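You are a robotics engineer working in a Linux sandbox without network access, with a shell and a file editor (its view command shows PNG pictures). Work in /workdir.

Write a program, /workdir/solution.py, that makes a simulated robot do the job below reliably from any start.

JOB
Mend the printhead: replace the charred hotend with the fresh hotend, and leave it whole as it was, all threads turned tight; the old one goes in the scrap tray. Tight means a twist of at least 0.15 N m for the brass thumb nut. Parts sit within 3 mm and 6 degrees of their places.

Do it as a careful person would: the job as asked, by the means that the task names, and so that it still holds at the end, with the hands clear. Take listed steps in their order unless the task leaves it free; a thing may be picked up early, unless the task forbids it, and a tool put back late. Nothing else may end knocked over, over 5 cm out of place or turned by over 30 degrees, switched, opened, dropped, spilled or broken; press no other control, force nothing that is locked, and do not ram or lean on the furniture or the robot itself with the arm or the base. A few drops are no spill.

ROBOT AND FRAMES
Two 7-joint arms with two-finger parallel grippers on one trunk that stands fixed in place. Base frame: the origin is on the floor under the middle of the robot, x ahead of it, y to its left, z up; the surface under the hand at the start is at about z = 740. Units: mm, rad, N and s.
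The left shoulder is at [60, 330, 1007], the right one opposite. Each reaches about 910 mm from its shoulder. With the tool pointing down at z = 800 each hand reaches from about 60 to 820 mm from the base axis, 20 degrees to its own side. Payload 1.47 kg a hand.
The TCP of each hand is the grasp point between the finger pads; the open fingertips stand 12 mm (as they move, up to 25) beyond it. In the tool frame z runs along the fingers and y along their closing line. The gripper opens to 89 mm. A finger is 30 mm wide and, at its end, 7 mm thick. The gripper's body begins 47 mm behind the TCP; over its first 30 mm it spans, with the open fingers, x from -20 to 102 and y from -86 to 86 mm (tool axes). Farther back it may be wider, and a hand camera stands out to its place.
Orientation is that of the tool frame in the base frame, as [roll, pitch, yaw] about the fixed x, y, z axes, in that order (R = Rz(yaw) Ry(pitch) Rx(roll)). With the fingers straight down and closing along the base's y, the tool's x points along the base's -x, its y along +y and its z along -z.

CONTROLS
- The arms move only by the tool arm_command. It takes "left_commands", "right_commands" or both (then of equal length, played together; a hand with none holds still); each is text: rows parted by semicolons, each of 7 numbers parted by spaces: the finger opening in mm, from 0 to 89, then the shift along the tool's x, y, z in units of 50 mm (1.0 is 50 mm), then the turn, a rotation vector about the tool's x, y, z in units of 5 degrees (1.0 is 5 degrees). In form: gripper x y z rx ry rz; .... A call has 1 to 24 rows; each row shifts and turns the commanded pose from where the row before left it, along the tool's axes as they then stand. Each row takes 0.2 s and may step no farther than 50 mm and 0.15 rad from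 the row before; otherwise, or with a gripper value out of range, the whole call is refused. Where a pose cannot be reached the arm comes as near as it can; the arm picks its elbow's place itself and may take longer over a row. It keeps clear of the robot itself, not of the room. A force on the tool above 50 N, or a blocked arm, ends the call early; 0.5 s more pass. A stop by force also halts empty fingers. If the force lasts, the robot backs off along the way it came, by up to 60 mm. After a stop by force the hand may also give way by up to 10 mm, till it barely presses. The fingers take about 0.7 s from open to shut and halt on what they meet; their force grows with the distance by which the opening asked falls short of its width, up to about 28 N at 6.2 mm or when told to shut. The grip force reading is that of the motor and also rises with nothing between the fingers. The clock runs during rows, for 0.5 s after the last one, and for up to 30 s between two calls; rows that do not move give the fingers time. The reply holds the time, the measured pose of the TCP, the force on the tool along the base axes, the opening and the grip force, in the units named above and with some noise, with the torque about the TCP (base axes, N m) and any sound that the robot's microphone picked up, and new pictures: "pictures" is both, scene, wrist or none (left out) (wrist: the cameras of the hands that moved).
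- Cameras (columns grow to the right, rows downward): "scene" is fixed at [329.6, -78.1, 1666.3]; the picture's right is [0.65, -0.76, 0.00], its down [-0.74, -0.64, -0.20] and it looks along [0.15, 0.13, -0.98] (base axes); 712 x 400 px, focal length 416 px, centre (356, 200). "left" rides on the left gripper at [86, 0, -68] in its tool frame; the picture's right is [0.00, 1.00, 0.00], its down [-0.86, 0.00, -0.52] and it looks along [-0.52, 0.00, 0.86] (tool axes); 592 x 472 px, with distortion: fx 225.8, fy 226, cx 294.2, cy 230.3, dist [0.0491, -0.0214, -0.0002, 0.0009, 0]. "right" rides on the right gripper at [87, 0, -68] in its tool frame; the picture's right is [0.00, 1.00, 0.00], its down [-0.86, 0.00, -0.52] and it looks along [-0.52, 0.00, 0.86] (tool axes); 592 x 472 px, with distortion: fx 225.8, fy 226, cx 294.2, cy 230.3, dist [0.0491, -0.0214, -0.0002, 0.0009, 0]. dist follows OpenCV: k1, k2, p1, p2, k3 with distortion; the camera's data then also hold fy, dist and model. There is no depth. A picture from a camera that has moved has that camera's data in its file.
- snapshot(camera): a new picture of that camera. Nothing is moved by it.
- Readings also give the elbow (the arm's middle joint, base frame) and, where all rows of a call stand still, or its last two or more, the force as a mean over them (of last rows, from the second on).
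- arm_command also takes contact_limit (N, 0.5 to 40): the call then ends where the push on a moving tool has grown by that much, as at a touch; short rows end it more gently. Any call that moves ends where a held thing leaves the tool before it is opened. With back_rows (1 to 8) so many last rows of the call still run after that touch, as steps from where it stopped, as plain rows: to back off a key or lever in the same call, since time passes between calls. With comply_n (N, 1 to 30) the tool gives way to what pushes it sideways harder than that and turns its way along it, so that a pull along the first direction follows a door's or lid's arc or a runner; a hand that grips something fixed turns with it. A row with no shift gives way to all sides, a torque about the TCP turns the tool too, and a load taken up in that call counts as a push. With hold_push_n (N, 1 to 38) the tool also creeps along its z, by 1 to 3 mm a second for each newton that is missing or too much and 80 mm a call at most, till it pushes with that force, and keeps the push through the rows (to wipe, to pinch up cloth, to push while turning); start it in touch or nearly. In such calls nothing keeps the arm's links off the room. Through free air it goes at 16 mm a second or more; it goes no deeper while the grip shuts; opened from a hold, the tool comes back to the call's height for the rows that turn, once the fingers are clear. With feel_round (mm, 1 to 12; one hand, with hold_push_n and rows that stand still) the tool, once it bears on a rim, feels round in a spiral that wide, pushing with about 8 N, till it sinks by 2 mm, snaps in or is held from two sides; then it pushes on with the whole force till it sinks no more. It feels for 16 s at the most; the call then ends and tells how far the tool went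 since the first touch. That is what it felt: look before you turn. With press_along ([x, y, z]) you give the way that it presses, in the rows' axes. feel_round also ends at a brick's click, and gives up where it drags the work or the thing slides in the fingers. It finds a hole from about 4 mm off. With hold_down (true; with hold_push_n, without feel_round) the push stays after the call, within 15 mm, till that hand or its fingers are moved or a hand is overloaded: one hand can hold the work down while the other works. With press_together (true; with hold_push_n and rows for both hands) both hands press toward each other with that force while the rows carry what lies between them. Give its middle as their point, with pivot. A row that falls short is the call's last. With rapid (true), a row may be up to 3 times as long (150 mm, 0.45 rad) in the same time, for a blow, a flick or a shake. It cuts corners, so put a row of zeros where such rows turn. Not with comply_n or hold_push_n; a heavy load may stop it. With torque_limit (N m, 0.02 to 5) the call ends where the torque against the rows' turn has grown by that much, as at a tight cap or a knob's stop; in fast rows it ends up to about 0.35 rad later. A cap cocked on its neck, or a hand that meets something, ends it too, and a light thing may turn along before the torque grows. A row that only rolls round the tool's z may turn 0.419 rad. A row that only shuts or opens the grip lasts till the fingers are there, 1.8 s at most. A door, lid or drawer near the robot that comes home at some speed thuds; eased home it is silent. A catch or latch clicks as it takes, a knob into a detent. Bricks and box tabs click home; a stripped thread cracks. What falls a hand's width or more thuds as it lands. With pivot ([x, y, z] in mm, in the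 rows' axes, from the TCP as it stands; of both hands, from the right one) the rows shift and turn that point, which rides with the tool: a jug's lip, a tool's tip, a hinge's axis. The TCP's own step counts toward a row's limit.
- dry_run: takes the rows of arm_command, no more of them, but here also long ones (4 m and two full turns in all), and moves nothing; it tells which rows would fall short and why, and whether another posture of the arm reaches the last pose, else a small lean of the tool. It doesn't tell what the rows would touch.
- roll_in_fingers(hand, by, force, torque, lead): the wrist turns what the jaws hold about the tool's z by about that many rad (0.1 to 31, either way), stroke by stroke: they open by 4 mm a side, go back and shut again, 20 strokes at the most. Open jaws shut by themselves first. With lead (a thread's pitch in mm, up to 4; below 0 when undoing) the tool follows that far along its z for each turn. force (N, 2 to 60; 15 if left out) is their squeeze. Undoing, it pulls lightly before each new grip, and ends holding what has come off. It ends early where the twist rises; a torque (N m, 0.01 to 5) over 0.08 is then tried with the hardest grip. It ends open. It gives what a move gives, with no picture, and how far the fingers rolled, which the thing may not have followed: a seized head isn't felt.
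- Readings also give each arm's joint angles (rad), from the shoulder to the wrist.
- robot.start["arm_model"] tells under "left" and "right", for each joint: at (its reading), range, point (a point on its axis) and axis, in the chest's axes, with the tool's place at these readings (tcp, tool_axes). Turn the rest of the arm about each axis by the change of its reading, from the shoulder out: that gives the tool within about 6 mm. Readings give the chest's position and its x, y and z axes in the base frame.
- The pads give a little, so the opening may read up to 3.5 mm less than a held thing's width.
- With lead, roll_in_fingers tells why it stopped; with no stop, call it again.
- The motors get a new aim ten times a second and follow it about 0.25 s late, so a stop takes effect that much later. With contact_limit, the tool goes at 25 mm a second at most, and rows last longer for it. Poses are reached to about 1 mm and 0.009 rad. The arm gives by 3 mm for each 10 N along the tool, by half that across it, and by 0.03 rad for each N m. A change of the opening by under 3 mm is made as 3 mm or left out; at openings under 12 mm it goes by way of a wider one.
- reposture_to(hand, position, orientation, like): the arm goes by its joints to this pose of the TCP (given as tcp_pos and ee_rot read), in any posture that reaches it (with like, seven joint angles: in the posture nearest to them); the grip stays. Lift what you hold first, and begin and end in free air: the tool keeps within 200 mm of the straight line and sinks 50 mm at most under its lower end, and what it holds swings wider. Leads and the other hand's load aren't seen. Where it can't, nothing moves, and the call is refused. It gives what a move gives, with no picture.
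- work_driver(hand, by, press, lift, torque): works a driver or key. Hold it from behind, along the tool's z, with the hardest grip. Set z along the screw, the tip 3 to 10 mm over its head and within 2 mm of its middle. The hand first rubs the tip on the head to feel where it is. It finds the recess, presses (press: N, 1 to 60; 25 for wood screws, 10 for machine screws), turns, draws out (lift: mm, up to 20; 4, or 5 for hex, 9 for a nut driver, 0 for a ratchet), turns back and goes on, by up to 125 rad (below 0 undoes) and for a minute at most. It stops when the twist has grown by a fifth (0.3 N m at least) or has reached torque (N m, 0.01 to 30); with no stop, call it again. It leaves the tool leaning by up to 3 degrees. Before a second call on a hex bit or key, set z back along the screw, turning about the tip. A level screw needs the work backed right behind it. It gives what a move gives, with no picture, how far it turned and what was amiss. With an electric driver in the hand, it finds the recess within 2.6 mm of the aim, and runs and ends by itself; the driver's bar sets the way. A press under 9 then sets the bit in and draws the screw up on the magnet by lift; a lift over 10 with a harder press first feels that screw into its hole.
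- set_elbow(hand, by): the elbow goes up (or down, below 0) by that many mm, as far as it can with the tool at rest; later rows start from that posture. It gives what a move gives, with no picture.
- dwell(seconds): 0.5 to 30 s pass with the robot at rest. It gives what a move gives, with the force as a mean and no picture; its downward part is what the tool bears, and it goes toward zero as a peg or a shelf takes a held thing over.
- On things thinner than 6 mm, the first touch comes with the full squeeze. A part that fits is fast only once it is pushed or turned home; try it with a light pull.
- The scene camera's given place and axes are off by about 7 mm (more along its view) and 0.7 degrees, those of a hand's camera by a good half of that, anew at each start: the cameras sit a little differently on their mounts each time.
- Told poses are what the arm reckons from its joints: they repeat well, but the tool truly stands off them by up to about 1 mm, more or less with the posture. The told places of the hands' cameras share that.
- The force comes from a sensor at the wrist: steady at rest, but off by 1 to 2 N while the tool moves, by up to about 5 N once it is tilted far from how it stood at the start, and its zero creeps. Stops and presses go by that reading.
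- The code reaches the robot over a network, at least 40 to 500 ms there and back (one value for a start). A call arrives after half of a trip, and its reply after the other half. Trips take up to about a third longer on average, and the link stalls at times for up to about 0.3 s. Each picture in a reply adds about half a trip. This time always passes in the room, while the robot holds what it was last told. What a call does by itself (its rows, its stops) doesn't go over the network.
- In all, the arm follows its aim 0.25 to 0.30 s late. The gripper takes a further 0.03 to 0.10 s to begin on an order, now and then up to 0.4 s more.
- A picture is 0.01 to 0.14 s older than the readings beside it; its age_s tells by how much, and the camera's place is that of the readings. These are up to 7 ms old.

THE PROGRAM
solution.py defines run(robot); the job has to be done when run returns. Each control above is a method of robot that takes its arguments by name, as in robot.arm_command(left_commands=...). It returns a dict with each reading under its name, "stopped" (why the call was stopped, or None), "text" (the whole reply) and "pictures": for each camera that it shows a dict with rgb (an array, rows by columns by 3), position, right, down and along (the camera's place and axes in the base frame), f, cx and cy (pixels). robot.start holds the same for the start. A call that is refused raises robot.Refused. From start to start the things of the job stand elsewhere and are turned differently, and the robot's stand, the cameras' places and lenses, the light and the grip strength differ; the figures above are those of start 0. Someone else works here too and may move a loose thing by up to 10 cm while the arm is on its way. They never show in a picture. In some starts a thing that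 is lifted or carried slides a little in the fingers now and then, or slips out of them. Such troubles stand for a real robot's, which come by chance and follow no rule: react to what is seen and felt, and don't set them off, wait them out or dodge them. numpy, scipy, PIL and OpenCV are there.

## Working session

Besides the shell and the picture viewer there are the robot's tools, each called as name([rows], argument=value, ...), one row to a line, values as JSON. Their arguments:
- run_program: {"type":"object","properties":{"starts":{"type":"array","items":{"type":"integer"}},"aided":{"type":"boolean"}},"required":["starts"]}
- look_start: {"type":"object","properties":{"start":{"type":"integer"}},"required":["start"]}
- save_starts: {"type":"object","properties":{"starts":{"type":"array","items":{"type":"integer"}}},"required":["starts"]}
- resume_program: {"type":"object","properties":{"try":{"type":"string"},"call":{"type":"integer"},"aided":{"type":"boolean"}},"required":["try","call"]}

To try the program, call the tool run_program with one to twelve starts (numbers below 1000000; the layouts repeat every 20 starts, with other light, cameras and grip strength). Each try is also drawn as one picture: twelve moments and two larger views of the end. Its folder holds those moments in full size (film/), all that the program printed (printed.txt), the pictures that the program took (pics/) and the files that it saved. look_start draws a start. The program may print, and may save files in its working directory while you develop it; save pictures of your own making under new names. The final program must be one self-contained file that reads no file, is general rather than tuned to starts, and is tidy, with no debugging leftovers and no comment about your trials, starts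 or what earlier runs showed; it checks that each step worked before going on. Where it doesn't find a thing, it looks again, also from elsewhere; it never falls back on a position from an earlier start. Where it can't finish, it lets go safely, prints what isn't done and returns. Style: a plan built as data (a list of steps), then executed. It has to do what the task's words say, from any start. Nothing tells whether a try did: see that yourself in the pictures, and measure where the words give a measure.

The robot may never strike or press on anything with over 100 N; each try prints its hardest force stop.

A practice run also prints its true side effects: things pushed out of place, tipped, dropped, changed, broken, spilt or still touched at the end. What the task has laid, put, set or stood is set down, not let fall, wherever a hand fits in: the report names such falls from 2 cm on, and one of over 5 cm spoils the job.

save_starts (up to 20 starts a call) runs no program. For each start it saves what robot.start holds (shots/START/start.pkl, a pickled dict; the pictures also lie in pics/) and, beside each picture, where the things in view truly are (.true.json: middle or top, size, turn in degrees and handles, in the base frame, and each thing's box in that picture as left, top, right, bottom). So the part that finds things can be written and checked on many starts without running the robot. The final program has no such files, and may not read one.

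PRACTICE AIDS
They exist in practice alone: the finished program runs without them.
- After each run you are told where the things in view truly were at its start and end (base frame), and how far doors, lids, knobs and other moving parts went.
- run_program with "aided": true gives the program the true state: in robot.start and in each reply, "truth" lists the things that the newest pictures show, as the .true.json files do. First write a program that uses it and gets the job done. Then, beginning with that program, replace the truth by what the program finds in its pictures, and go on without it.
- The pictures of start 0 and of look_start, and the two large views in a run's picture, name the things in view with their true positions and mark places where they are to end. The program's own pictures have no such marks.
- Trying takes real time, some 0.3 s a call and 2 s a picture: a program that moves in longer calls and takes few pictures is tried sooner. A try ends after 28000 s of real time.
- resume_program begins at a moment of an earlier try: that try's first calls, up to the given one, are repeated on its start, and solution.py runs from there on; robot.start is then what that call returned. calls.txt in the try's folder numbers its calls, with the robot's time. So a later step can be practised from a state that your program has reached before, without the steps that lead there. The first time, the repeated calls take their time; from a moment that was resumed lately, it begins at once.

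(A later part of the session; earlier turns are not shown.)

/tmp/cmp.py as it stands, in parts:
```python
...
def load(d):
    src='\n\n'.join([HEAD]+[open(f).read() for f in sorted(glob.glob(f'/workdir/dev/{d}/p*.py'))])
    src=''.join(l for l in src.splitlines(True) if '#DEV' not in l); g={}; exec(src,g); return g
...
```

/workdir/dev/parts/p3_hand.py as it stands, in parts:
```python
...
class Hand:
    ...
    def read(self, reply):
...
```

run_program(starts=[102,103,108,109,117,120], aided=true)

```text
start 102: the program ran to its end; ended at 870 s after 529 calls; force stops 0; side effects: none; picture: runs/027_start102/film.png
truly, at the start (base frame, mm): fresh hotend middle [488.0, -199.0, 760.0], turned -152.0 degrees; hotend clamp middle [540.0, -30.0, 783.0], turned -90.0 degrees; brass thumb nut middle [540.0, -3.0, 797.0], turned -90.0 degrees; brass thumb nut middle [540.0, -57.0, 797.0], turned -90.0 degrees; charred hotend middle [516.0, -30.0, 776.0], turned -90.0 degrees; scrap top [540.0, 160.0, 753.0], turned -90.0 degrees; printhead carriage middle [540.0, -30.0, 776.0], turned -90.0 degrees; printhead service board middle [540.0, -30.0, 752.0], turned -90.0 degrees; scrap tray middle [540.0, 160.0, 761.0], turned -90.0 degrees
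truly, at the end (base frame, mm): fresh hotend middle [516.0, -30.0, 776.0], turned -89.0 degrees; hotend clamp middle [540.0, -30.0, 783.0], turned -90.0 degrees; brass thumb nut middle [540.0, -3.0, 797.0], turned -178.0 degrees; brass thumb nut middle [540.0, -57.0, 797.0], turned 138.0 degrees; charred hotend middle [540.0, 160.0, 764.0], turned -90.0 degrees; scrap top [540.0, 160.0, 753.0], turned -90.0 degrees; scrap tray middle [540.0, 160.0, 761.0], turned -90.0 degrees; printhead carriage middle [540.0, -30.0, 776.0], turned -90.0 degrees
The printhead is mended.

start 103: the program ran to its end; ended at 1101 s after 567 calls; force stops 0; side effects: none; picture: runs/027_start103/film.png
truly, at the start (base frame, mm): fresh hotend middle [441.0, -250.0, 760.0], turned 134.0 degrees; hotend clamp middle [490.0, -80.0, 783.0], turned -90.0 degrees; brass thumb nut middle [490.0, -53.0, 797.0], turned -90.0 degrees; brass thumb nut middle [490.0, -107.0, 797.0], turned -90.0 degrees; charred hotend middle [466.0, -80.0, 776.0], turned -90.0 degrees; scrap top [490.0, 110.0, 753.0], turned -90.0 degrees; scrap tray middle [490.0, 110.0, 761.0], turned -90.0 degrees; printhead carriage middle [490.0, -80.0, 776.0], turned -90.0 degrees; printhead service board middle [490.0, -80.0, 752.0], turned -90.0 degrees
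truly, at the end (base frame, mm): fresh hotend middle [466.0, -80.0, 776.0], turned -90.0 degrees; hotend clamp middle [490.0, -80.0, 783.0], turned -90.0 degrees; brass thumb nut middle [490.0, -53.0, 797.0], turned 122.0 degrees; brass thumb nut middle [490.0, -107.0, 797.0], turned 127.0 degrees; charred hotend middle [492.0, 111.0, 764.0], turned -89.0 degrees; scrap top [490.0, 110.0, 753.0], turned -90.0 degrees; scrap tray middle [490.0, 110.0, 761.0], turned -90.0 degrees; printhead carriage middle [490.0, -80.0, 776.0], turned -90.0 degrees; printhead service board middle [490.0, -80.0, 752.0], turned -90.0 degrees
The printhead is mended.

start 108: the program ran to its end; ended at 926 s after 544 calls; force stops 0; side effects: none; picture: runs/027_start108/film.png
truly, at the start (base frame, mm): fresh hotend middle [637.0, -228.0, 760.0], turned 180.0 degrees; hotend clamp middle [590.0, -30.0, 783.0], turned -90.0 degrees; brass thumb nut middle [590.0, -3.0, 797.0], turned -90.0 degrees; brass thumb nut middle [590.0, -57.0, 797.0], turned -90.0 degrees; charred hotend middle [566.0, -30.0, 776.0], turned -90.0 degrees; scrap top [590.0, 160.0, 753.0], turned -90.0 degrees; printhead carriage middle [590.0, -30.0, 776.0], turned -90.0 degrees; printhead service board middle [590.0, -30.0, 752.0], turned -90.0 degrees; scrap tray middle [590.0, 160.0, 761.0], turned -90.0 degrees
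truly, at the end (base frame, mm): fresh hotend middle [566.0, -30.0, 776.0], turned -90.0 degrees; hotend clamp middle [589.0, -30.0, 783.0], turned -90.0 degrees; brass thumb nut middle [590.0, -3.0, 797.0], turned 178.0 degrees; brass thumb nut middle [590.0, -57.0, 797.0], turned 129.0 degrees; charred hotend middle [592.0, 160.0, 764.0], turned -90.0 degrees; scrap top [590.0, 160.0, 753.0], turned -90.0 degrees; scrap tray middle [590.0, 160.0, 761.0], turned -90.0 degrees
The printhead is mended.

start 109: the program ran to its end; ended at 1035 s after 530 calls; force stops 0; side effects: none; picture: runs/027_start109/film.png
truly, at the start (base frame, mm): fresh hotend middle [451.0, -47.0, 760.0], turned -156.0 degrees; hotend clamp middle [490.0, 70.0, 783.0], turned -90.0 degrees; brass thumb nut middle [490.0, 97.0, 797.0], turned -90.0 degrees; brass thumb nut middle [490.0, 43.0, 797.0], turned -90.0 degrees; charred hotend middle [466.0, 70.0, 776.0], turned -90.0 degrees; scrap top [490.0, 260.0, 753.0], turned -90.0 degrees; printhead carriage middle [490.0, 70.0, 776.0], turned -90.0 degrees; printhead service board middle [490.0, 70.0, 752.0], turned -90.0 degrees; scrap tray middle [490.0, 260.0, 761.0], turned -90.0 degrees; printhead leaflet middle [755.0, 70.0, 873.0], turned -90.0 degrees
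truly, at the end (base frame, mm): fresh hotend middle [467.0, 70.0, 776.0], turned -90.0 degrees; hotend clamp middle [491.0, 70.0, 783.0], turned -90.0 degrees; brass thumb nut middle [490.0, 97.0, 797.0], turned 176.0 degrees; brass thumb nut middle [491.0, 43.0, 797.0], turned 108.0 degrees; charred hotend middle [492.0, 258.0, 764.0], turned -90.0 degrees; scrap top [490.0, 260.0, 753.0], turned -90.0 degrees; scrap tray middle [490.0, 260.0, 761.0], turned -90.0 degrees; printhead carriage middle [490.0, 70.0, 776.0], turned -90.0 degrees; printhead service board middle [490.0, 70.0, 752.0], turned -90.0 degrees
The printhead is mended.

start 117: the program crashed; ended at 1163 s after 557 calls; force stops 0; side effects: ph fresh on the floor; ph carriage was pushed out of place; picture: runs/027_start117/film.png
truly, at the start (base frame, mm): fresh hotend middle [438.0, -207.0, 760.0], turned -166.0 degrees; hotend clamp middle [540.0, -80.0, 783.0], turned -90.0 degrees; brass thumb nut middle [540.0, -53.0, 797.0], turned -90.0 degrees; brass thumb nut middle [540.0, -107.0, 797.0], turned -90.0 degrees; charred hotend middle [516.0, -80.0, 776.0], turned -90.0 degrees; scrap top [540.0, 110.0, 753.0], turned -90.0 degrees; printhead carriage middle [540.0, -80.0, 776.0], turned -90.0 degrees; printhead service board middle [540.0, -80.0, 752.0], turned -90.0 degrees; scrap tray middle [540.0, 110.0, 761.0], turned -90.0 degrees; printhead leaflet middle [805.0, -80.0, 873.0], turned -90.0 degrees
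truly, at the end (base frame, mm): hotend clamp middle [381.0, 42.0, 809.0], turned -105.0 degrees; brass thumb nut middle [422.0, -60.0, 781.0], turned -158.0 degrees; charred hotend middle [381.0, 289.0, 772.0], turned 80.0 degrees; scrap top [385.0, 246.0, 763.0], turned -100.0 degrees; printhead service board middle [410.0, 32.0, 772.0], turned -105.0 degrees; printhead carriage middle [381.0, 41.0, 802.0], turned -105.0 degrees; printhead leaflet middle [805.0, -80.0, 873.0], turned -90.0 degrees; scrap tray middle [385.0, 247.0, 771.0], turned -100.0 degrees
screw the left thumb nut on tight: the left thumb nut does not go into its place
screw the left thumb nut on tight: the left thumb nut finds no place to stand
screw the left thumb nut on tight: the left thumb nut finds no place to stand
screw the left thumb nut on tight: the left thumb nut finds no place to stand
screw the left thumb nut on tight: the left thumb nut finds no place to stand
screw the left thumb nut on tight: the fingers do not get round the left thumb nut
screw the left thumb nut on tight: the fingers do not get round the left thumb nut
screw the left thumb nut on tight: the left thumb nut finds no place to stand
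Not done: screw the left thumb nut on tight; screw the right thumb nut on tight
Traceback (most recent call last):
  File "solution.py", line 1736, in run
    grasp(hand, nut, *nut_grip(hand, nut, mid))
    ~~~~~^^^^^^^^^^^^^^^^^^^^^^^^^^^^^^^^^^^^^^
  File "solution.py", line 1699, in grasp
    return _grasp(hand, part, pose, grip)
  File "solution.py", line 1152, in grasp
    shut_on(hand, part, pose, grip)
    ~~~~~~~^^^^^^^^^^^^^^^^^^^^^^^^
  File "solution.py", line 1134, in shut_on
    raise Trouble(f"the fingers did not get the {part.name}")
<run_path>.Trouble: the fingers did not get the left thumb nut

start 120: the program ran to its end; ended at 868 s after 536 calls; force stops 0; side effects: none; picture: runs/027_start120/film.png
truly, at the start (base frame, mm): fresh hotend middle [492.0, -155.0, 760.0], turned -132.0 degrees; hotend clamp middle [540.0, 20.0, 783.0], turned -90.0 degrees; brass thumb nut middle [540.0, 47.0, 797.0], turned -90.0 degrees; brass thumb nut middle [540.0, -7.0, 797.0], turned -90.0 degrees; charred hotend middle [516.0, 20.0, 776.0], turned -90.0 degrees; scrap top [540.0, 210.0, 753.0], turned -90.0 degrees; scrap tray middle [540.0, 210.0, 761.0], turned -90.0 degrees; printhead carriage middle [540.0, 20.0, 776.0], turned -90.0 degrees; printhead service board middle [540.0, 20.0, 752.0], turned -90.0 degrees
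truly, at the end (base frame, mm): fresh hotend middle [516.0, 20.0, 776.0], turned -89.0 degrees; hotend clamp middle [540.0, 20.0, 783.0], turned -90.0 degrees; brass thumb nut middle [540.0, 47.0, 797.0], turned 77.0 degrees; brass thumb nut middle [540.0, -7.0, 797.0], turned -126.0 degrees; charred hotend middle [543.0, 209.0, 764.0], turned -90.0 degrees; scrap top [540.0, 210.0, 753.0], turned -90.0 degrees; scrap tray middle [540.0, 210.0, 761.0], turned -90.0 degrees
The printhead is mended.
```

```bash
cd /workdir; cp dev/final_026.py solution.py; grep -h BREAKAWAY runs/027_start*/log.txt | cut -c1-200; echo; grep -E '^# (STEP|TROUBLE|LOCATED|grip|free|DROPPED|sight|set down|top|insert|held|carriage)' runs/027_start117/log.txt | cut -c1-200 | awk '/STEP 14/{p=1} p' | head -90
```

```text
# BREAKAWAY left thumb nut 0.24 [np.float64(0.15), np.float64(0.19), np.float64(0.11), np.float64(0.17), np.float64(0.15), np.float64(0.17), np.float64(0.24), np.float64(0.2), np.float64(0.17), np.flo
# BREAKAWAY right thumb nut 0.24 [np.float64(0.05), np.float64(0.08), np.float64(0.15), np.float64(0.11), np.float64(0.16), np.float64(0.11), np.float64(0.15), np.float64(0.22), np.float64(0.19), np.f
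# BREAKAWAY left thumb nut 0.19 [np.float64(0.11), np.float64(0.11), np.float64(0.15), np.float64(0.16), np.float64(0.11), np.float64(0.12), np.float64(0.14), np.float64(0.16), np.float64(0.14), np.fl
# BREAKAWAY right thumb nut 0.2 [np.float64(0.11), np.float64(-0.01), np.float64(0.06), np.float64(0.12), np.float64(0.14), np.float64(0.13), np.float64(0.08), np.float64(0.14), np.float64(0.09), np.f
# BREAKAWAY left thumb nut 0.21 [np.float64(0.15), np.float64(0.12), np.float64(0.13), np.float64(0.07), np.float64(0.07), np.float64(0.13), np.float64(0.1), np.float64(0.17), np.float64(0.14), np.flo
# BREAKAWAY right thumb nut 0.26 [np.float64(0.15), np.float64(0.1), np.float64(0.05), np.float64(0.0), np.float64(0.1), np.float64(0.11), np.float64(0.11), np.float64(0.09), np.float64(0.01), np.floa
# BREAKAWAY left thumb nut 0.25 [np.float64(0.11), np.float64(0.14), np.float64(0.07), np.float64(0.17), np.float64(0.11), np.float64(0.2), np.float64(0.2), np.float64(0.16), np.float64(0.21), np.floa
# BREAKAWAY right thumb nut 0.21 [np.float64(0.1), np.float64(0.08), np.float64(0.1), np.float64(0.08), np.float64(0.13), np.float64(0.1), np.float64(0.12), np.float64(0.08), np.float64(0.16), np.floa
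# BREAKAWAY left thumb nut 0.21 [np.float64(0.12), np.float64(0.16), np.float64(0.15), np.float64(0.12), np.float64(0.1), np.float64(0.17), np.float64(0.14), np.float64(0.17), np.float64(0.21), np.flo
# BREAKAWAY right thumb nut 0.2 [np.float64(0.17), np.float64(0.09), np.float64(0.12), np.float64(0.1), np.float64(0.07), np.float64(-0.01), np.float64(0.02), np.float64(0.12), np.float64(0.11), np.fl

# STEP 14 put the clamp back after call 231 t 492.6
# carriage [ 0.15 -0.17  0.  ] 0.036
# LOCATED clamp [-97.52  84.74   7.58] az -90 tilt 2 rating 2.715 ('err', [0.6, -0.3, 1.5], -90.0, 0)
# grip [0. 0. 0.] -180.0 [69.   2.3  0.   1.   0. ] cost -2.181 clear 4.7
# carriage [-0.01  0.    0.  ] 0.061
# held clamp [0.28 0.1  0.  ] 0.078
# insert clamp (0.0, 0.0) True [-0.05  0.13 -0.2 ]
# top clamp True -0.1
# STEP 15 screw the left thumb nut on tight after call 264 t 573.9
# carriage [ 0.01 -0.28  0.  ] -0.013
# LOCATED nut [ 0.32 84.37  7.91] az 5 tilt 7 rating 2.075 ('err', [-0.5, -0.9, 1.9], 11.0, 0)
# grip [2. 0. 0.] 0.0 [25.   5.6  0.   1.   0. ] cost -2.982 clear 3.4
# carriage None None
# held left thumb nut [-0.1   0.24  0.  ] 0.0
# insert left thumb nut (0.0, 0.0) False [ 0.16  0.33 -4.9 ]
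# TROUBLE the left thumb nut does not go into its place
# free place [-121.    13.2    0. ]
# set down True 25.372
# carriage None None
# LOCATED nut [-120.07   13.75   31.92] az 142 tilt 5 rating 2.052 ('err', [0.1, -0.5, 0.9], 101.0, 3)
# grip [2. 0. 0.] -15.0 [25.   5.6  0.   1.   0. ] cost -2.983 clear 28.312
# free place [-43.5   5.7   0. ]
# set down True 23.875
# TROUBLE the left thumb nut finds no place to stand
# free place [-110.5   19.2    0. ]
# set down True 23.475
# carriage None None
# LOCATED nut [-109.98   18.28   32.17] az 37 tilt 8 rating 2.076 ('err', [0.2, -0.9, 1.1], -154.0, 3)
# grip [2. 0. 0.] -15.0 [25.   5.6  0.   1.   0. ] cost -2.978 clear 28.544
# free place [-43.5   7.2   0. ]
# set down True 24.104
# TROUBLE the left thumb nut finds no place to stand
# free place [-122.5   22.2    0. ]
# set down True 23.904
# carriage None None
# LOCATED nut [-122.24   23.13   31.23] az 139 tilt 2 rating 2.039 ('err', [-0.1, -0.1, 0.2], -52.0, 3)
# grip [ 2.  0. -0.] -15.0 [25.   5.6  0.   1.   0. ] cost -2.994 clear 27.634
# free place [-43.5   7.2   0. ]
# set down True 23.897
# TROUBLE the left thumb nut finds no place to stand
# free place [-113.5   20.7    0. ]
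# set down True 23.897
# carriage None None
# LOCATED nut [-114.24   19.39   31.59] az 23 tilt 8 rating 2.11 ('err', [-0.1, -0.8, 0.6], 53.0, 3)
# grip [ 2. -0.  0.] -15.0 [25.   5.6  0.   1.   0. ] cost -2.983 clear 27.97
# free place [-42.    7.2   0. ]
# set down True 22.875
# TROUBLE the left thumb nut finds no place to stand
# free place [-116.5   22.2    0. ]
# set down True 23.075
# carriage None None
# LOCATED nut [-115.62   22.4    31.48] az 36 tilt 8 rating 2.062 ('err', [-0.4, -0.8, 1.4], 158.0, 3)
# grip [ 2. -0.  0.] 15.0 [25.   5.6  0.   1.   0. ] cost -2.916 clear 27.858
# free place [-42.    7.2   0. ]
# TROUBLE the fingers do not get round the left thumb nut
# carriage None None
# LOCATED nut [-115.56   22.55   31.65] az 43 tilt 6 rating 2.047 ('err', [-0.4, -0.7, 1.6], 158.0, 3)
# grip [ 2. -0.  0.] -45.0 [25.   5.6  0.   1.   0. ] cost -2.898 clear 28.042
# free place [-43.5   7.2   0. ]
# TROUBLE the fingers do not get round the left thumb nut
# carriage None None
# LOCATED nut [-115.19   22.47   31.25] az 147 tilt 2 rating 2.09 ('err', [-0.0, -0.8, 1.2], 158.0, 3)
# grip [2. 0. 0.] 45.0 [25.   5.6  0.   1.   0. ] cost -2.775 clear 27.651
# free place [-43.5   7.2   0. ]
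# set down True 23.838
# TROUBLE the left thumb nut finds no place to stand
# free place [-118.    22.2    0. ]
# set down True 23.838
# carriage None None
```

View /workdir/runs/027_start117/film.png

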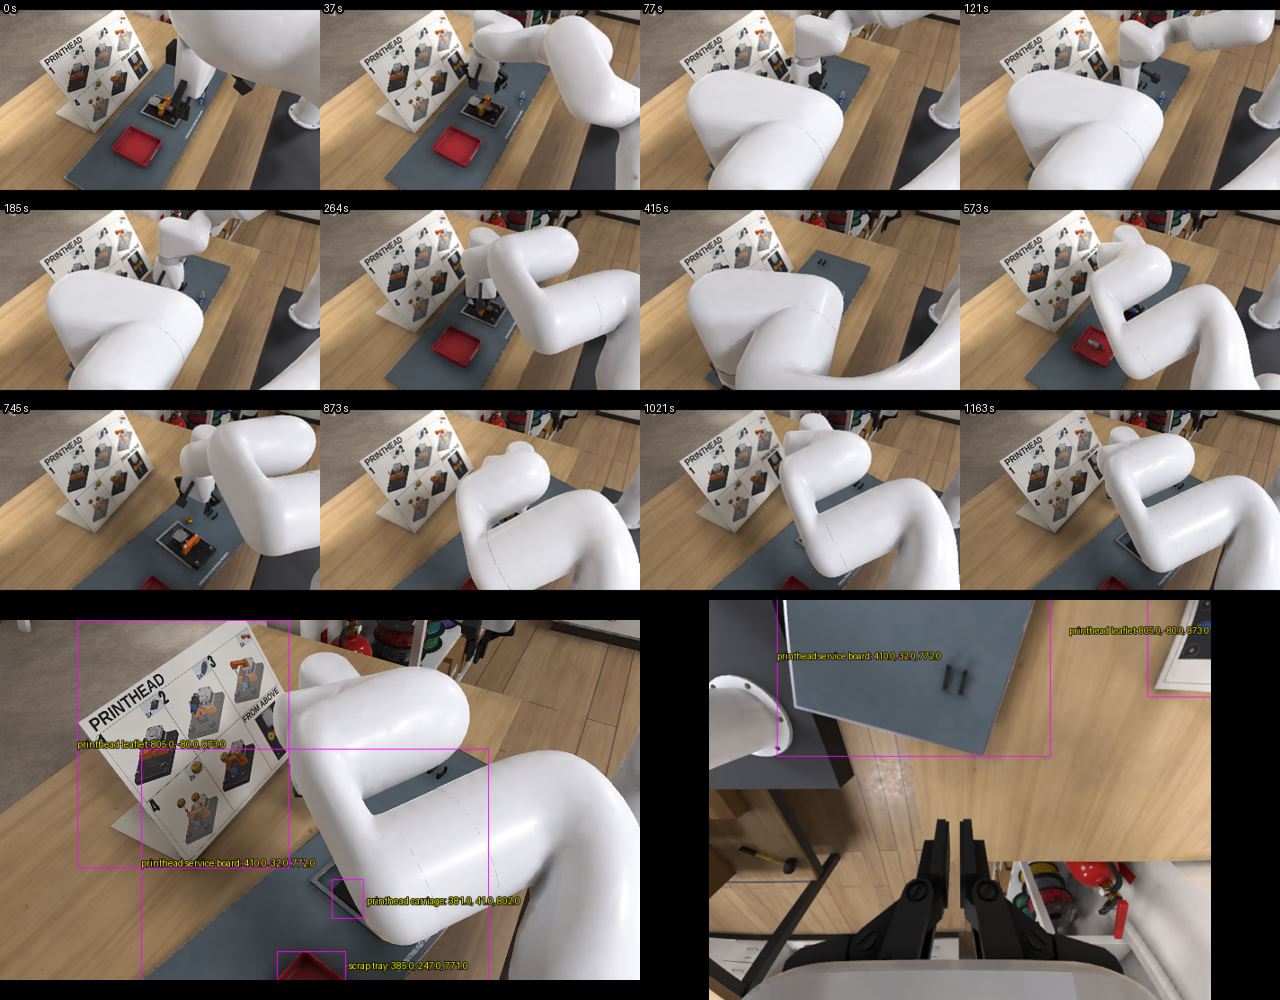

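```bash
cd /workdir; awk '/STEP 15/{p=1} /does not go into its place/{p=0} p' runs/027_start117/log.txt | cut -c1-300
```

```text
# STEP 15 screw the left thumb nut on tight after call 264 t 573.9
265 575.7 l 1 g89 [540.2, -80.9, 841.5] y-180.0 j0.96 F [0.0, 0.7, 0.4] T 0.0 o 89.0
266 577.1 l 1 g89 [519.9, -81.2, 855.3] y-180.0 j0.98 F [0.0, 0.4, 0.3] T 0.01 o 89.0
# 267 look l [520.0, -81.2, 855.0] fresh[517,-81,776]y-89t0 clamp[540,-81,783]y-90t0 nut[541,4,756]y11t0 nut[543,-165,748]y-49t5 char[542,109,764]y-90t0 car[540,-81,776]y-90t0 tray[540,110,761]y-90t0
# carriage [ 0.01 -0.28  0.  ] -0.013
268 580.4 l 3 g89 [515.7, 3.6, 846.8] y-179.9 j0.87 F [0.5, 0.7, 0.3] T 0.01 o 89.0
269 582.5 l 5 g89 [537.5, -22.2, 844.7] y-95.1 j2.27 F [0.1, 0.8, 0.2] T 0.0 o 89.0
# 270 look l [537.5, -22.4, 845.5] fresh[517,-81,776]y-89t0 clamp[540,-81,783]y-90t0 nut[541,4,756]y11t0 nut[543,-165,748]y-49t5 char[542,109,764]y-90t0 car[540,-81,776]y-90t0 tray[540,110,761]y-90t0
271 586.0 l 5 g89 [515.4, 5.4, 845.3] y175.0 j0.81 F [0.2, -0.1, 0.6] T 0.01 o 89.0
# 272 look l [515.8, 5.6, 845.6] fresh[517,-81,776]y-89t0 clamp[540,-81,783]y-90t0 nut[541,4,756]y11t0 nut[543,-165,748]y-49t5 char[542,109,764]y-90t0 car[540,-81,776]y-90t0 tray[540,110,761]y-90t0
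273 589.7 l 5 g89 [542.6, 28.3, 846.0] y84.9 j-0.69 F [0.3, 0.4, 0.5] T 0.0 o 89.0
# 274 look l [542.8, 27.6, 846.1] fresh[517,-81,776]y-89t0 clamp[540,-81,783]y-90t0 nut[541,4,756]y11t0 nut[543,-165,748]y-49t5 char[542,109,764]y-90t0 tray[540,110,761]y-90t0 car[540,-81,776]y-90t0
275 593.9 l 5 g89 [566.1, 1.4, 846.8] y-5.0 j-2.15 F [-0.1, 0.4, 0.1] T 0.01 o 89.0
# 276 look l [565.1, 0.8, 845.6] fresh[517,-81,776]y-89t0 clamp[540,-81,783]y-90t0 nut[541,4,756]y11t0 nut[543,-165,748]y-49t5 char[542,109,764]y-90t0 car[540,-81,776]y-90t0 tray[540,110,761]y-90t0
# fit [1.03 0.52 2.07]
# LOCATED nut [ 0.32 84.37  7.91] az 5 tilt 7 rating 2.075 ('err', [-0.5, -0.9, 1.9], 11.0, 0)
# grip [2. 0. 0.] 0.0 [25.   5.6  0.   1.   0. ] cost -2.982 clear 3.4
277 603.8 l 1 g36 [540.6, 3.4, 842.3] y0.0 j-2.03 F [0.2, 0.7, 0.0] T 0.01 o 35.5
278 605.2 l 2 g36 [540.1, 3.0, 799.3] y-0.0 j-2.00 F [0.1, 0.3, 0.2] T 0.01 o 35.5
279 606.5 l 1 g36 [541.0, 3.2, 799.1] y-0.0 j-2.00 F [0.1, 0.1, 0.5] T 0.01 o 35.5
280 607.7 l 1 g36 [540.1, 2.7, 795.0] y-0.1 j-2.00 F [0.1, 0.8, 0.4] T 0.01 o 35.5
281 608.9 l 1 g36 [541.0, 3.2, 792.8] y0.0 j-2.00 F [-0.5, 0.3, 0.2] T 0.01 o 35.5
282 610.7 l 4 g36 [540.7, 3.2, 777.3] y-0.1 j-1.98 F [-0.1, 0.3, 0.6] T 0.01 o 35.5 contact_limit=3.0
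283 612.2 l 1 g0 [540.9, 3.3, 777.5] y0.0 j-1.98 F [0.0, 0.6, 0.7] T 0.01 o 24.3
284 615.9 l 13 g0 [541.1, 3.1, 837.8] y0.0 j-2.02 F [1.0, 0.3, 0.0] T 0.0 o 24.3 contact_limit=8.0
285 619.1 l 11 g0 [540.2, -54.1, 837.4] y179.9 j0.94 F [0.2, 0.4, -0.1] T 0.0 o 24.3
# 286 look l [539.8, -54.1, 837.5] fresh[473,-58,777]y-96t0 clamp[498,-61,785]y-96t0 nut[540,-54,816]y-169t1 nut[490,-145,748]y-55t5 char[521,131,765]y-96t18 car[497,-61,778]y-96t0 tray[518,129,762]y-96t0
# carriage None None
# held left thumb nut [-0.1   0.24  0.  ] 0.0
287 621.8 l 1 g0 [540.2, -54.7, 841.8] y179.9 j0.93 F [-0.2, 0.6, 0.1] T 0.0 o 24.3
288 623.0 l 1 g0 [540.1, -53.6, 839.7] y179.9 j0.93 F [0.0, 0.4, 0.1] T 0.01 o 24.3
289 624.2 l 1 g0 [540.4, -54.8, 837.8] y179.9 j0.94 F [0.2, 0.2, -0.1] T 0.01 o 24.3
290 625.6 l 1 g0 [540.1, -53.7, 833.4] y179.9 j0.94 F [0.3, 0.4, 0.0] T 0.01 o 24.3
291 628.7 l 10 g0 [539.9, -54.4, 819.6] y179.9 j0.95 F [-0.1, 0.3, -0.2] T 0.01 o 24.3 contact_limit=3.0
# insert left thumb nut (0.0, 0.0) False [ 0.16  0.33 -4.9 ]
```

```bash
cd /workdir; python3 - <<'EOF'
import re
last=None
for l in open('runs/027_start117/log.txt'):
    if l.startswith('# STEP'): print(l.strip())
    m=re.match(r'# (\d+) look (\w) (\[.*?\]) (.*)',l)
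    if m:
        s=' '.join(x for x in m[4].split() if x.startswith(('nut','car','fresh')))
        if s!=last: print(m[1],m[2],m[3],s)
        last=s
        if int(m[1])>300: break
EOF
awk '/STEP 6/{p=1} /STEP 8/{p=0} p' runs/027_start117/log.txt | tail -22 | cut -c1-220
```

```text
# STEP 0 clear the right hand after call 0 t 0.0
# STEP 1 clear the left hand after call 2 t 2.7
# STEP 2 find the printhead with the left hand after call 4 t 7.8
5 l [400.5, 360.1, 1020.2] fresh[438,-207,760]y-166t0 nut[540,-53,797]y-90t0 nut[540,-107,797]y-90t0 car[540,-80,776]y-90t0
# STEP 3 find the scrap tray after call 23 t 49.9
# STEP 4 clear the left hand after call 25 t 54.0
# STEP 5 find the printhead with the right hand after call 27 t 58.9
# STEP 6 take off the right thumb nut after call 42 t 93.1
# STEP 7 clear the right hand after call 88 t 196.2
# STEP 8 take off the left thumb nut after call 91 t 201.1
93 l [520.1, -80.8, 855.1] fresh[438,-207,760]y-166t0 nut[540,-53,797]y-90t0 nut[541,-164,756]y-49t0 car[540,-80,776]y-90t0
# STEP 9 take off the clamp after call 137 t 310.9
140 l [520.2, -80.6, 855.4] fresh[438,-207,760]y-166t0 nut[541,4,756]y11t0 nut[541,-164,756]y-49t0 car[540,-81,776]y-90t0
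# STEP 10 lay the charred hotend in the scrap tray after call 156 t 346.8
# STEP 11 clear the left hand after call 189 t 404.2
# STEP 12 seat the fresh hotend after call 191 t 415.0
216 r [487.5, -81.4, 810.8] fresh[515,-81,792]y-91t0 nut[541,4,756]y11t0 nut[541,-164,756]y-49t0 car[540,-81,776]y-90t0
# STEP 13 clear the right hand after call 228 t 487.6
# STEP 14 put the clamp back after call 231 t 492.6
233 l [519.2, -81.7, 854.0] fresh[517,-81,776]y-89t0 nut[541,4,756]y11t0 nut[541,-164,756]y-49t0 car[540,-81,776]y-90t0
# STEP 15 screw the left thumb nut on tight after call 264 t 573.9
267 l [520.0, -81.2, 855.0] fresh[517,-81,776]y-89t0 nut[541,4,756]y11t0 nut[543,-165,748]y-49t5 car[540,-81,776]y-90t0
286 l [539.8, -54.1, 837.5] fresh[473,-58,777]y-96t0 nut[540,-54,816]y-169t1 nut[490,-145,748]y-55t5 car[497,-61,778]y-96t0
296 l [395.1, 2.6, 915.1] fresh[255,161,561]y70t34 nut[396,3,894]y-169t1 nut[393,-55,753]y-133t91 car[379,41,802]y-105t6
308 l [520.8, -80.9, 854.7] fresh[157,249,11]y-68t8 nut[420,-67,781]y101t3 nut[393,-56,752]y-130t90 car[380,41,802]y-105t6
72 164.0 r 15 g36 [540.5, -107.9, 822.1] y26.5 j2.57 F [0.3, 0.0, -0.2] T 0.0 o 35.5
73 165.2 r 1 g36 [539.9, -107.9, 822.7] y26.6 j2.57 F [-0.2, -0.1, -0.2] T 0.0 o 35.5
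74 166.7 r 1 g0 [539.8, -107.6, 822.6] y26.6 j2.57 F [-0.1, 0.2, -0.1] T 0.0 o 25.0
75 170.5 r 14 g0 [539.7, -107.3, 823.1] y-6.5 j-2.65 F [-0.5, 1.7, -0.2] T 0.0 o 25.0
76 174.8 r 15 g36 [539.8, -107.6, 822.6] y26.3 j2.57 F [0.1, -0.1, -0.3] T 0.01 o 35.5
77 176.0 r 1 g36 [539.9, -107.8, 824.2] y26.6 j2.57 F [-0.2, 0.1, -0.3] T 0.01 o 35.5
78 177.6 r 1 g0 [539.8, -107.6, 824.1] y26.7 j2.57 F [0.0, -0.2, -0.3] T 0.01 o 25.0
79 181.4 r 14 g0 [539.8, -107.2, 824.5] y-6.4 j-2.65 F [-0.4, 0.2, 2.3] T 0.01 o 25.0
80 182.8 r 2 g0 [539.6, -107.4, 827.1] y-6.6 j-2.65 F [0.0, -0.2, -0.8] T 0.0 o 25.0
81 184.7 r 4 g0 [539.9, -107.9, 827.3] y-90.4 j-1.28 F [0.2, 0.3, -0.7] T 0.0 o 25.0
82 186.4 r 3 g0 [539.6, -107.8, 838.1] y-90.2 j-1.28 F [-0.2, 0.0, -0.7] T 0.0 o 25.0 contact_limit=8.0
83 188.1 r 3 g0 [540.2, -164.8, 838.2] y-89.7 j-1.38 F [-0.1, 0.2, -0.5] T 0.0 o 25.0
84 189.5 r 2 g0 [540.5, -164.2, 807.8] y-89.7 j-1.40 F [0.0, -0.1, -0.5] T 0.01 o 25.0
85 191.7 r 6 g0 [540.5, -164.4, 781.9] y-89.7 j-1.42 F [0.2, 0.0, -0.9] T 0.01 o 25.0 contact_limit=3.0
86 193.4 r 11 g0 [540.8, -164.1, 778.8] y-89.7 j-1.43 F [-0.1, -0.1, -0.3] T 0.01 o 25.0 contact_limit=3.0 TOUCH
# set down True 1.015
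87 194.8 r 1 g36 [540.9, -164.1, 778.8] y-89.7 j-1.43 F [-0.2, -0.4, -0.3] T 0.01 o 35.8
88 196.2 r 2 g36 [540.0, -164.5, 813.6] y-89.7 j-1.39 F [-0.2, 0.1, -0.1] T 0.0 o 35.8
# STEP 7 clear the right hand after call 88 t 196.2
89 197.6 r 2 g36 [540.4, -163.8, 841.3] y-89.6 j-1.36 F [-0.2, -0.1, -0.3] T 0.0 o 35.8
90 201.1 r 8 g36 [399.1, -358.4, 1019.5] y-90.1 j-1.39 F [0.1, -0.1, 0.0] T 0.01 o 35.8
# 91 reposture [0.122, -0.482, -0.171, 2.339, -0.082, 1.274, -1.574]
```

```bash
cd /workdir; awk '/STEP 14/{p=1} /STEP 15/{p=0} p' runs/027_start117/log.txt | cut -c1-260; python3 - <<'EOF'
import pickle,glob
for n in (233,252,253,254,267,270,276,286):
    try: d=pickle.load(open(f'/workdir/runs/027_start117/v{n:03d}.pkl','rb'))
    except Exception as e: continue
    print(n,[(t['name'],t['centre'],t.get('tilt')) for t in d['truth'] if 'nut' in t['name'] or 'board' in t['name']])
EOF
```

```text
# STEP 14 put the clamp back after call 231 t 492.6
232 501.4 l 17 g89 [519.7, -82.0, 853.5] y-179.9 j0.99 F [0.2, 0.4, 0.4] T 0.01 o 89.0
# 233 look l [519.2, -81.7, 854.0] fresh[517,-81,776]y-89t0 clamp[442,4,756]y-90t0 nut[541,4,756]y11t0 nut[541,-164,756]y-49t0 char[542,109,764]y-90t0 car[540,-81,776]y-90t0 tray[540,110,761]y-90t0
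# carriage [ 0.15 -0.17  0.  ] 0.036
234 504.8 l 4 g89 [417.8, 4.2, 846.2] y-180.0 j0.94 F [-0.1, 0.6, 0.1] T 0.01 o 89.0
235 507.0 l 5 g89 [438.8, -21.0, 845.8] y-98.9 j2.33 F [0.2, 0.2, 0.2] T 0.0 o 89.0
# 236 look l [439.0, -21.0, 846.0] fresh[517,-81,776]y-89t0 clamp[442,4,756]y-90t0 nut[541,4,756]y11t0 nut[541,-164,756]y-49t0 char[542,109,764]y-90t0 car[540,-81,776]y-90t0 tray[540,110,761]y-90t0
237 510.5 l 5 g89 [418.5, 8.0, 846.0] y170.9 j0.82 F [0.0, 0.4, 0.0] T 0.01 o 89.0
# 238 look l [418.5, 7.4, 846.1] fresh[517,-81,776]y-89t0 clamp[442,4,756]y-90t0 nut[541,4,756]y11t0 nut[541,-164,756]y-49t0 char[542,109,764]y-90t0 car[540,-81,776]y-90t0 tray[540,110,761]y-90t0
239 514.0 l 5 g89 [446.0, 28.3, 846.2] y80.7 j-0.65 F [0.2, 0.2, 0.6] T 0.01 o 89.0
# 240 look l [446.4, 29.2, 845.9] fresh[517,-81,776]y-89t0 clamp[442,4,756]y-90t0 nut[541,4,756]y11t0 nut[541,-164,756]y-49t0 char[542,109,764]y-90t0 tray[540,110,761]y-90t0 car[540,-81,776]y-90t0
241 517.7 l 5 g89 [467.1, -0.7, 846.0] y-8.9 j-2.03 F [0.0, 0.7, 0.3] T 0.01 o 89.0
# 242 look l [466.7, -0.6, 845.7] fresh[517,-81,776]y-89t0 clamp[442,4,756]y-90t0 nut[541,4,756]y11t0 nut[541,-164,756]y-49t0 char[542,109,764]y-90t0 car[540,-81,776]y-90t0 tray[540,110,761]y-90t0
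# fit [0.93 0.89 2.71]
# fit [0.93 0.89 2.71]
# LOCATED clamp [-97.52  84.74   7.58] az -90 tilt 2 rating 2.715 ('err', [0.6, -0.3, 1.5], -90.0, 0)
# grip [0. 0. 0.] -180.0 [69.   2.3  0.   1.   0. ] cost -2.181 clear 4.7
243 535.1 l 9 g80 [442.9, 4.5, 841.6] y-179.8 j0.95 F [0.1, 0.3, 0.4] T 0.01 o 79.7
244 536.5 l 2 g80 [442.1, 2.8, 793.6] y-179.9 j1.02 F [0.0, 0.1, 0.8] T 0.01 o 79.7
245 537.8 l 1 g80 [443.0, 3.5, 792.0] y-179.9 j1.02 F [0.0, 0.3, 0.0] T 0.0 o 79.7
246 539.0 l 1 g80 [443.3, 3.5, 787.6] y-179.9 j1.03 F [0.0, 0.7, 0.4] T 0.01 o 79.7
247 540.2 l 1 g80 [442.4, 4.5, 785.6] y-179.9 j1.04 F [-0.1, 0.3, 0.3] T 0.01 o 79.7
248 542.1 l 4 g80 [442.1, 4.1, 772.6] y-179.9 j1.06 F [0.1, 0.4, 0.4] T 0.01 o 79.7 contact_limit=3.0
249 544.1 l 1 g0 [442.1, 4.1, 773.1] y-179.9 j1.06 F [0.1, 0.5, 0.5] T 0.01 o 68.8
250 547.9 l 13 g0 [443.4, 4.1, 832.5] y-179.9 j0.98 F [-0.2, 0.5, -0.2] T 0.0 o 68.8 contact_limit=8.0
251 550.1 l 6 g0 [539.5, -81.7, 832.1] y-179.9 j0.98 F [-0.3, -0.1, 0.1] T 0.01 o 68.8
# 252 look l [539.7, -81.4, 833.2] fresh[517,-81,776]y-89t0 clamp[540,-81,816]y-90t1 nut[541,4,756]y11t0 nut[541,-164,756]y-49t0 char[542,109,764]y-90t0 car[540,-81,776]y-90t0 tray[540,110,761]y-90t0
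# carriage [-0.01  0.    0.  ] 0.061
# held clamp [0.28 0.1  0.  ] 0.078
253 552.9 l 1 g0 [540.4, -81.2, 837.5] y-179.9 j0.98 F [0.0, 0.2, 0.2] T 0.0 o 68.8
254 554.1 l 1 g0 [540.4, -80.8, 834.6] y-179.9 j0.98 F [-0.1, 0.2, 0.2] T 0.01 o 68.8
255 555.3 l 1 g0 [540.3, -81.0, 832.9] y-179.9 j0.98 F [-0.2, 0.1, 0.1] T 0.01 o 68.8
256 556.6 l 1 g0 [539.7, -81.2, 829.7] y180.0 j0.99 F [-0.1, 0.4, 0.2] T 0.01 o 68.8
257 562.6 l 24 g0 [540.4, -81.0, 799.9] y-179.9 j1.00 F [0.0, 0.2, 0.7] T 0.01 o 68.8 contact_limit=3.0 TOUCH
# insert clamp (0.0, 0.0) True [-0.05  0.13 -0.2 ]
258 564.0 l 1 g79 [540.4, -80.9, 799.8] y-179.9 j1.00 F [0.0, 0.2, 0.2] T 0.01 o 80.0
259 565.4 l 2 g79 [540.1, -80.4, 835.2] y-179.9 j0.98 F [0.1, 0.4, -0.1] T 0.01 o 80.0
260 567.3 l 1 g6 [540.9, -80.4, 841.5] y-179.9 j0.97 F [0.2, 0.7, 0.0] T 0.01 o 6.7
261 568.5 l 1 g6 [539.6, -81.0, 841.7] y-180.0 j0.97 F [-0.1, 0.5, 0.2] T 0.01 o 6.7
262 570.5 l 5 g6 [540.2, -81.0, 819.5] y-180.0 j0.97 F [0.1, 0.4, 0.3] T 0.01 o 6.7 contact_limit=3.0
263 572.5 l 5 g6 [540.7, -81.2, 814.8] y180.0 j0.98 F [0.0, 0.1, 0.8] T 0.0 o 6.7 contact_limit=3.0 TOUCH
# top clamp True -0.1
264 573.9 l 1 g6 [540.5, -81.3, 830.2] y-180.0 j0.97 F [0.1, 0.2, 0.2] T 0.01 o 6.7
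233 [('brass thumb nut', [541.0, 4.0, 756.0], 0), ('brass thumb nut', [541.0, -164.0, 756.0], 0), ('printhead service board', [540.0, -80.0, 752.0], 0)]
252 [('brass thumb nut', [541.0, 4.0, 756.0], 0), ('brass thumb nut', [541.0, -164.0, 756.0], 0), ('printhead service board', [540.0, -80.0, 752.0], 0)]
267 [('brass thumb nut', [541.0, 4.0, 756.0], 0), ('brass thumb nut', [543.0, -165.0, 748.0], 5), ('printhead service board', [540.0, -80.0, 752.0], 0)]
270 [('brass thumb nut', [541.0, 4.0, 756.0], 0), ('brass thumb nut', [543.0, -165.0, 748.0], 5), ('printhead service board', [540.0, -80.0, 752.0], 0)]
276 [('brass thumb nut', [541.0, 4.0, 756.0], 0), ('brass thumb nut', [543.0, -165.0, 748.0], 5), ('printhead service board', [540.0, -80.0, 752.0], 0)]
286 [('brass thumb nut', [540.0, -54.0, 816.0], 1), ('brass thumb nut', [490.0, -145.0, 748.0], 5), ('printhead service board', [497.0, -60.0, 754.0], 0)]
```

```bash
cd /workdir; python3 - <<'EOF'
import re,glob,collections
n=0; full=0; odd=[]; carmove=[]; none=collections.Counter(); tot=0
for f in sorted(glob.glob('runs/*/log.txt')):
    txt=open(f).read()
    tot+=len(re.findall(r'^# carriage ',txt,re.M)); k=len(re.findall(r'^# carriage None',txt,re.M))
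    if k: none[f.split('/')[1]]=k
    cars=[tuple(map(int,m)) for m in re.findall(r'car\[(-?\d+),(-?\d+),(-?\d+)\]',txt)]
    if not cars: continue
    n+=1; full+= 'STEP 15' in txt or 'STEP 14' in txt
    cx,cy,_=cars[0]
    d=max(abs(c[0]-cx)+abs(c[1]-cy) for c in cars)
    if d>4: carmove.append((f.split('/')[1],d))
    for name,x,y,z in re.findall(r'(nut|clamp|fresh|char)\[(-?\d+),(-?\d+),(-?\d+)\]',txt):
        x,y,z=int(x),int(y),int(z)
        if abs(x-cx)<135 and abs(y-cy)<385 and 735<z<754:
            odd.append((f.split('/')[1],name,x-cx,y-cy,z)); break
print(n,'runs with truth,',full,'long'); print('sunk',odd); print('carriage moved',carmove); print('carriage looks',tot,'not recognised',dict(none))
EOF
```

```text
98 runs with truth, 74 long
sunk [('027_start117', 'nut', 3, -85, 748)]
carriage moved [('027_start117', 282)]
carriage looks 1337 not recognised {'012_start6': 2, '013_start0': 1, '013_start11': 1, '013_start5': 1, '013_start6': 1, '014_start1': 1, '014_start11': 3, '014_start19': 3, '014_start7': 3, '016_start23': 1, '016_start37': 1, '016_start5': 1, '021_start40': 1, '021_start47': 2, '023_start0': 1, '023_start19': 1, '023_start4': 4, '023_start5': 2, '023_start6': 1, '024_start11': 2, '027_start108': 1, '027_start117': 9}
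```

```bash
cd /workdir; python3 - <<'EOF'
import re,glob,pickle,os
for f in sorted(glob.glob('runs/02[1-7]*/log.txt'))+sorted(glob.glob('runs/016*/log.txt')):
    if '027_start117' in f: continue
    L=open(f).read().split('\n'); step=''
    for i,l in enumerate(L):
        if l.startswith('# STEP'): step=l[7:40]
        if l.startswith('# carriage None'):
            n=int(L[i-1].split()[1]); p=os.path.dirname(f)+'/v%03d.pkl'%n
            load=pickle.load(open(p,'rb'))['load'] if os.path.exists(p) else '?'
            print(f.split('/')[1],n,step,'| load:',load)
EOF
```

```text
021_start40 219 11 seat the fresh hotend after ca | load: fresh hotend
021_start47 218 11 seat the fresh hotend after ca | load: fresh hotend
021_start47 225 11 seat the fresh hotend after ca | load: fresh hotend
023_start0 293 12 seat the fresh hotend after ca | load: fresh hotend
023_start19 273 12 seat the fresh hotend after ca | load: fresh hotend
023_start4 324 12 seat the fresh hotend after ca | load: fresh hotend
023_start4 331 12 seat the fresh hotend after ca | load: fresh hotend
023_start4 338 12 seat the fresh hotend after ca | load: fresh hotend
023_start4 345 12 seat the fresh hotend after ca | load: fresh hotend
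023_start5 367 12 seat the fresh hotend after ca | load: fresh hotend
023_start5 426 12 seat the fresh hotend after ca | load: fresh hotend
023_start6 248 12 seat the fresh hotend after ca | load: fresh hotend
024_start11 339 12 seat the fresh hotend after ca | load: fresh hotend
024_start11 346 12 seat the fresh hotend after ca | load: fresh hotend
027_start108 215 12 seat the fresh hotend after ca | load: fresh hotend
016_start23 260 11 seat the fresh hotend after ca | load: fresh hotend
016_start37 238 11 seat the fresh hotend after ca | load: fresh hotend
016_start5 263 11 seat the fresh hotend after ca | load: fresh hotend
```

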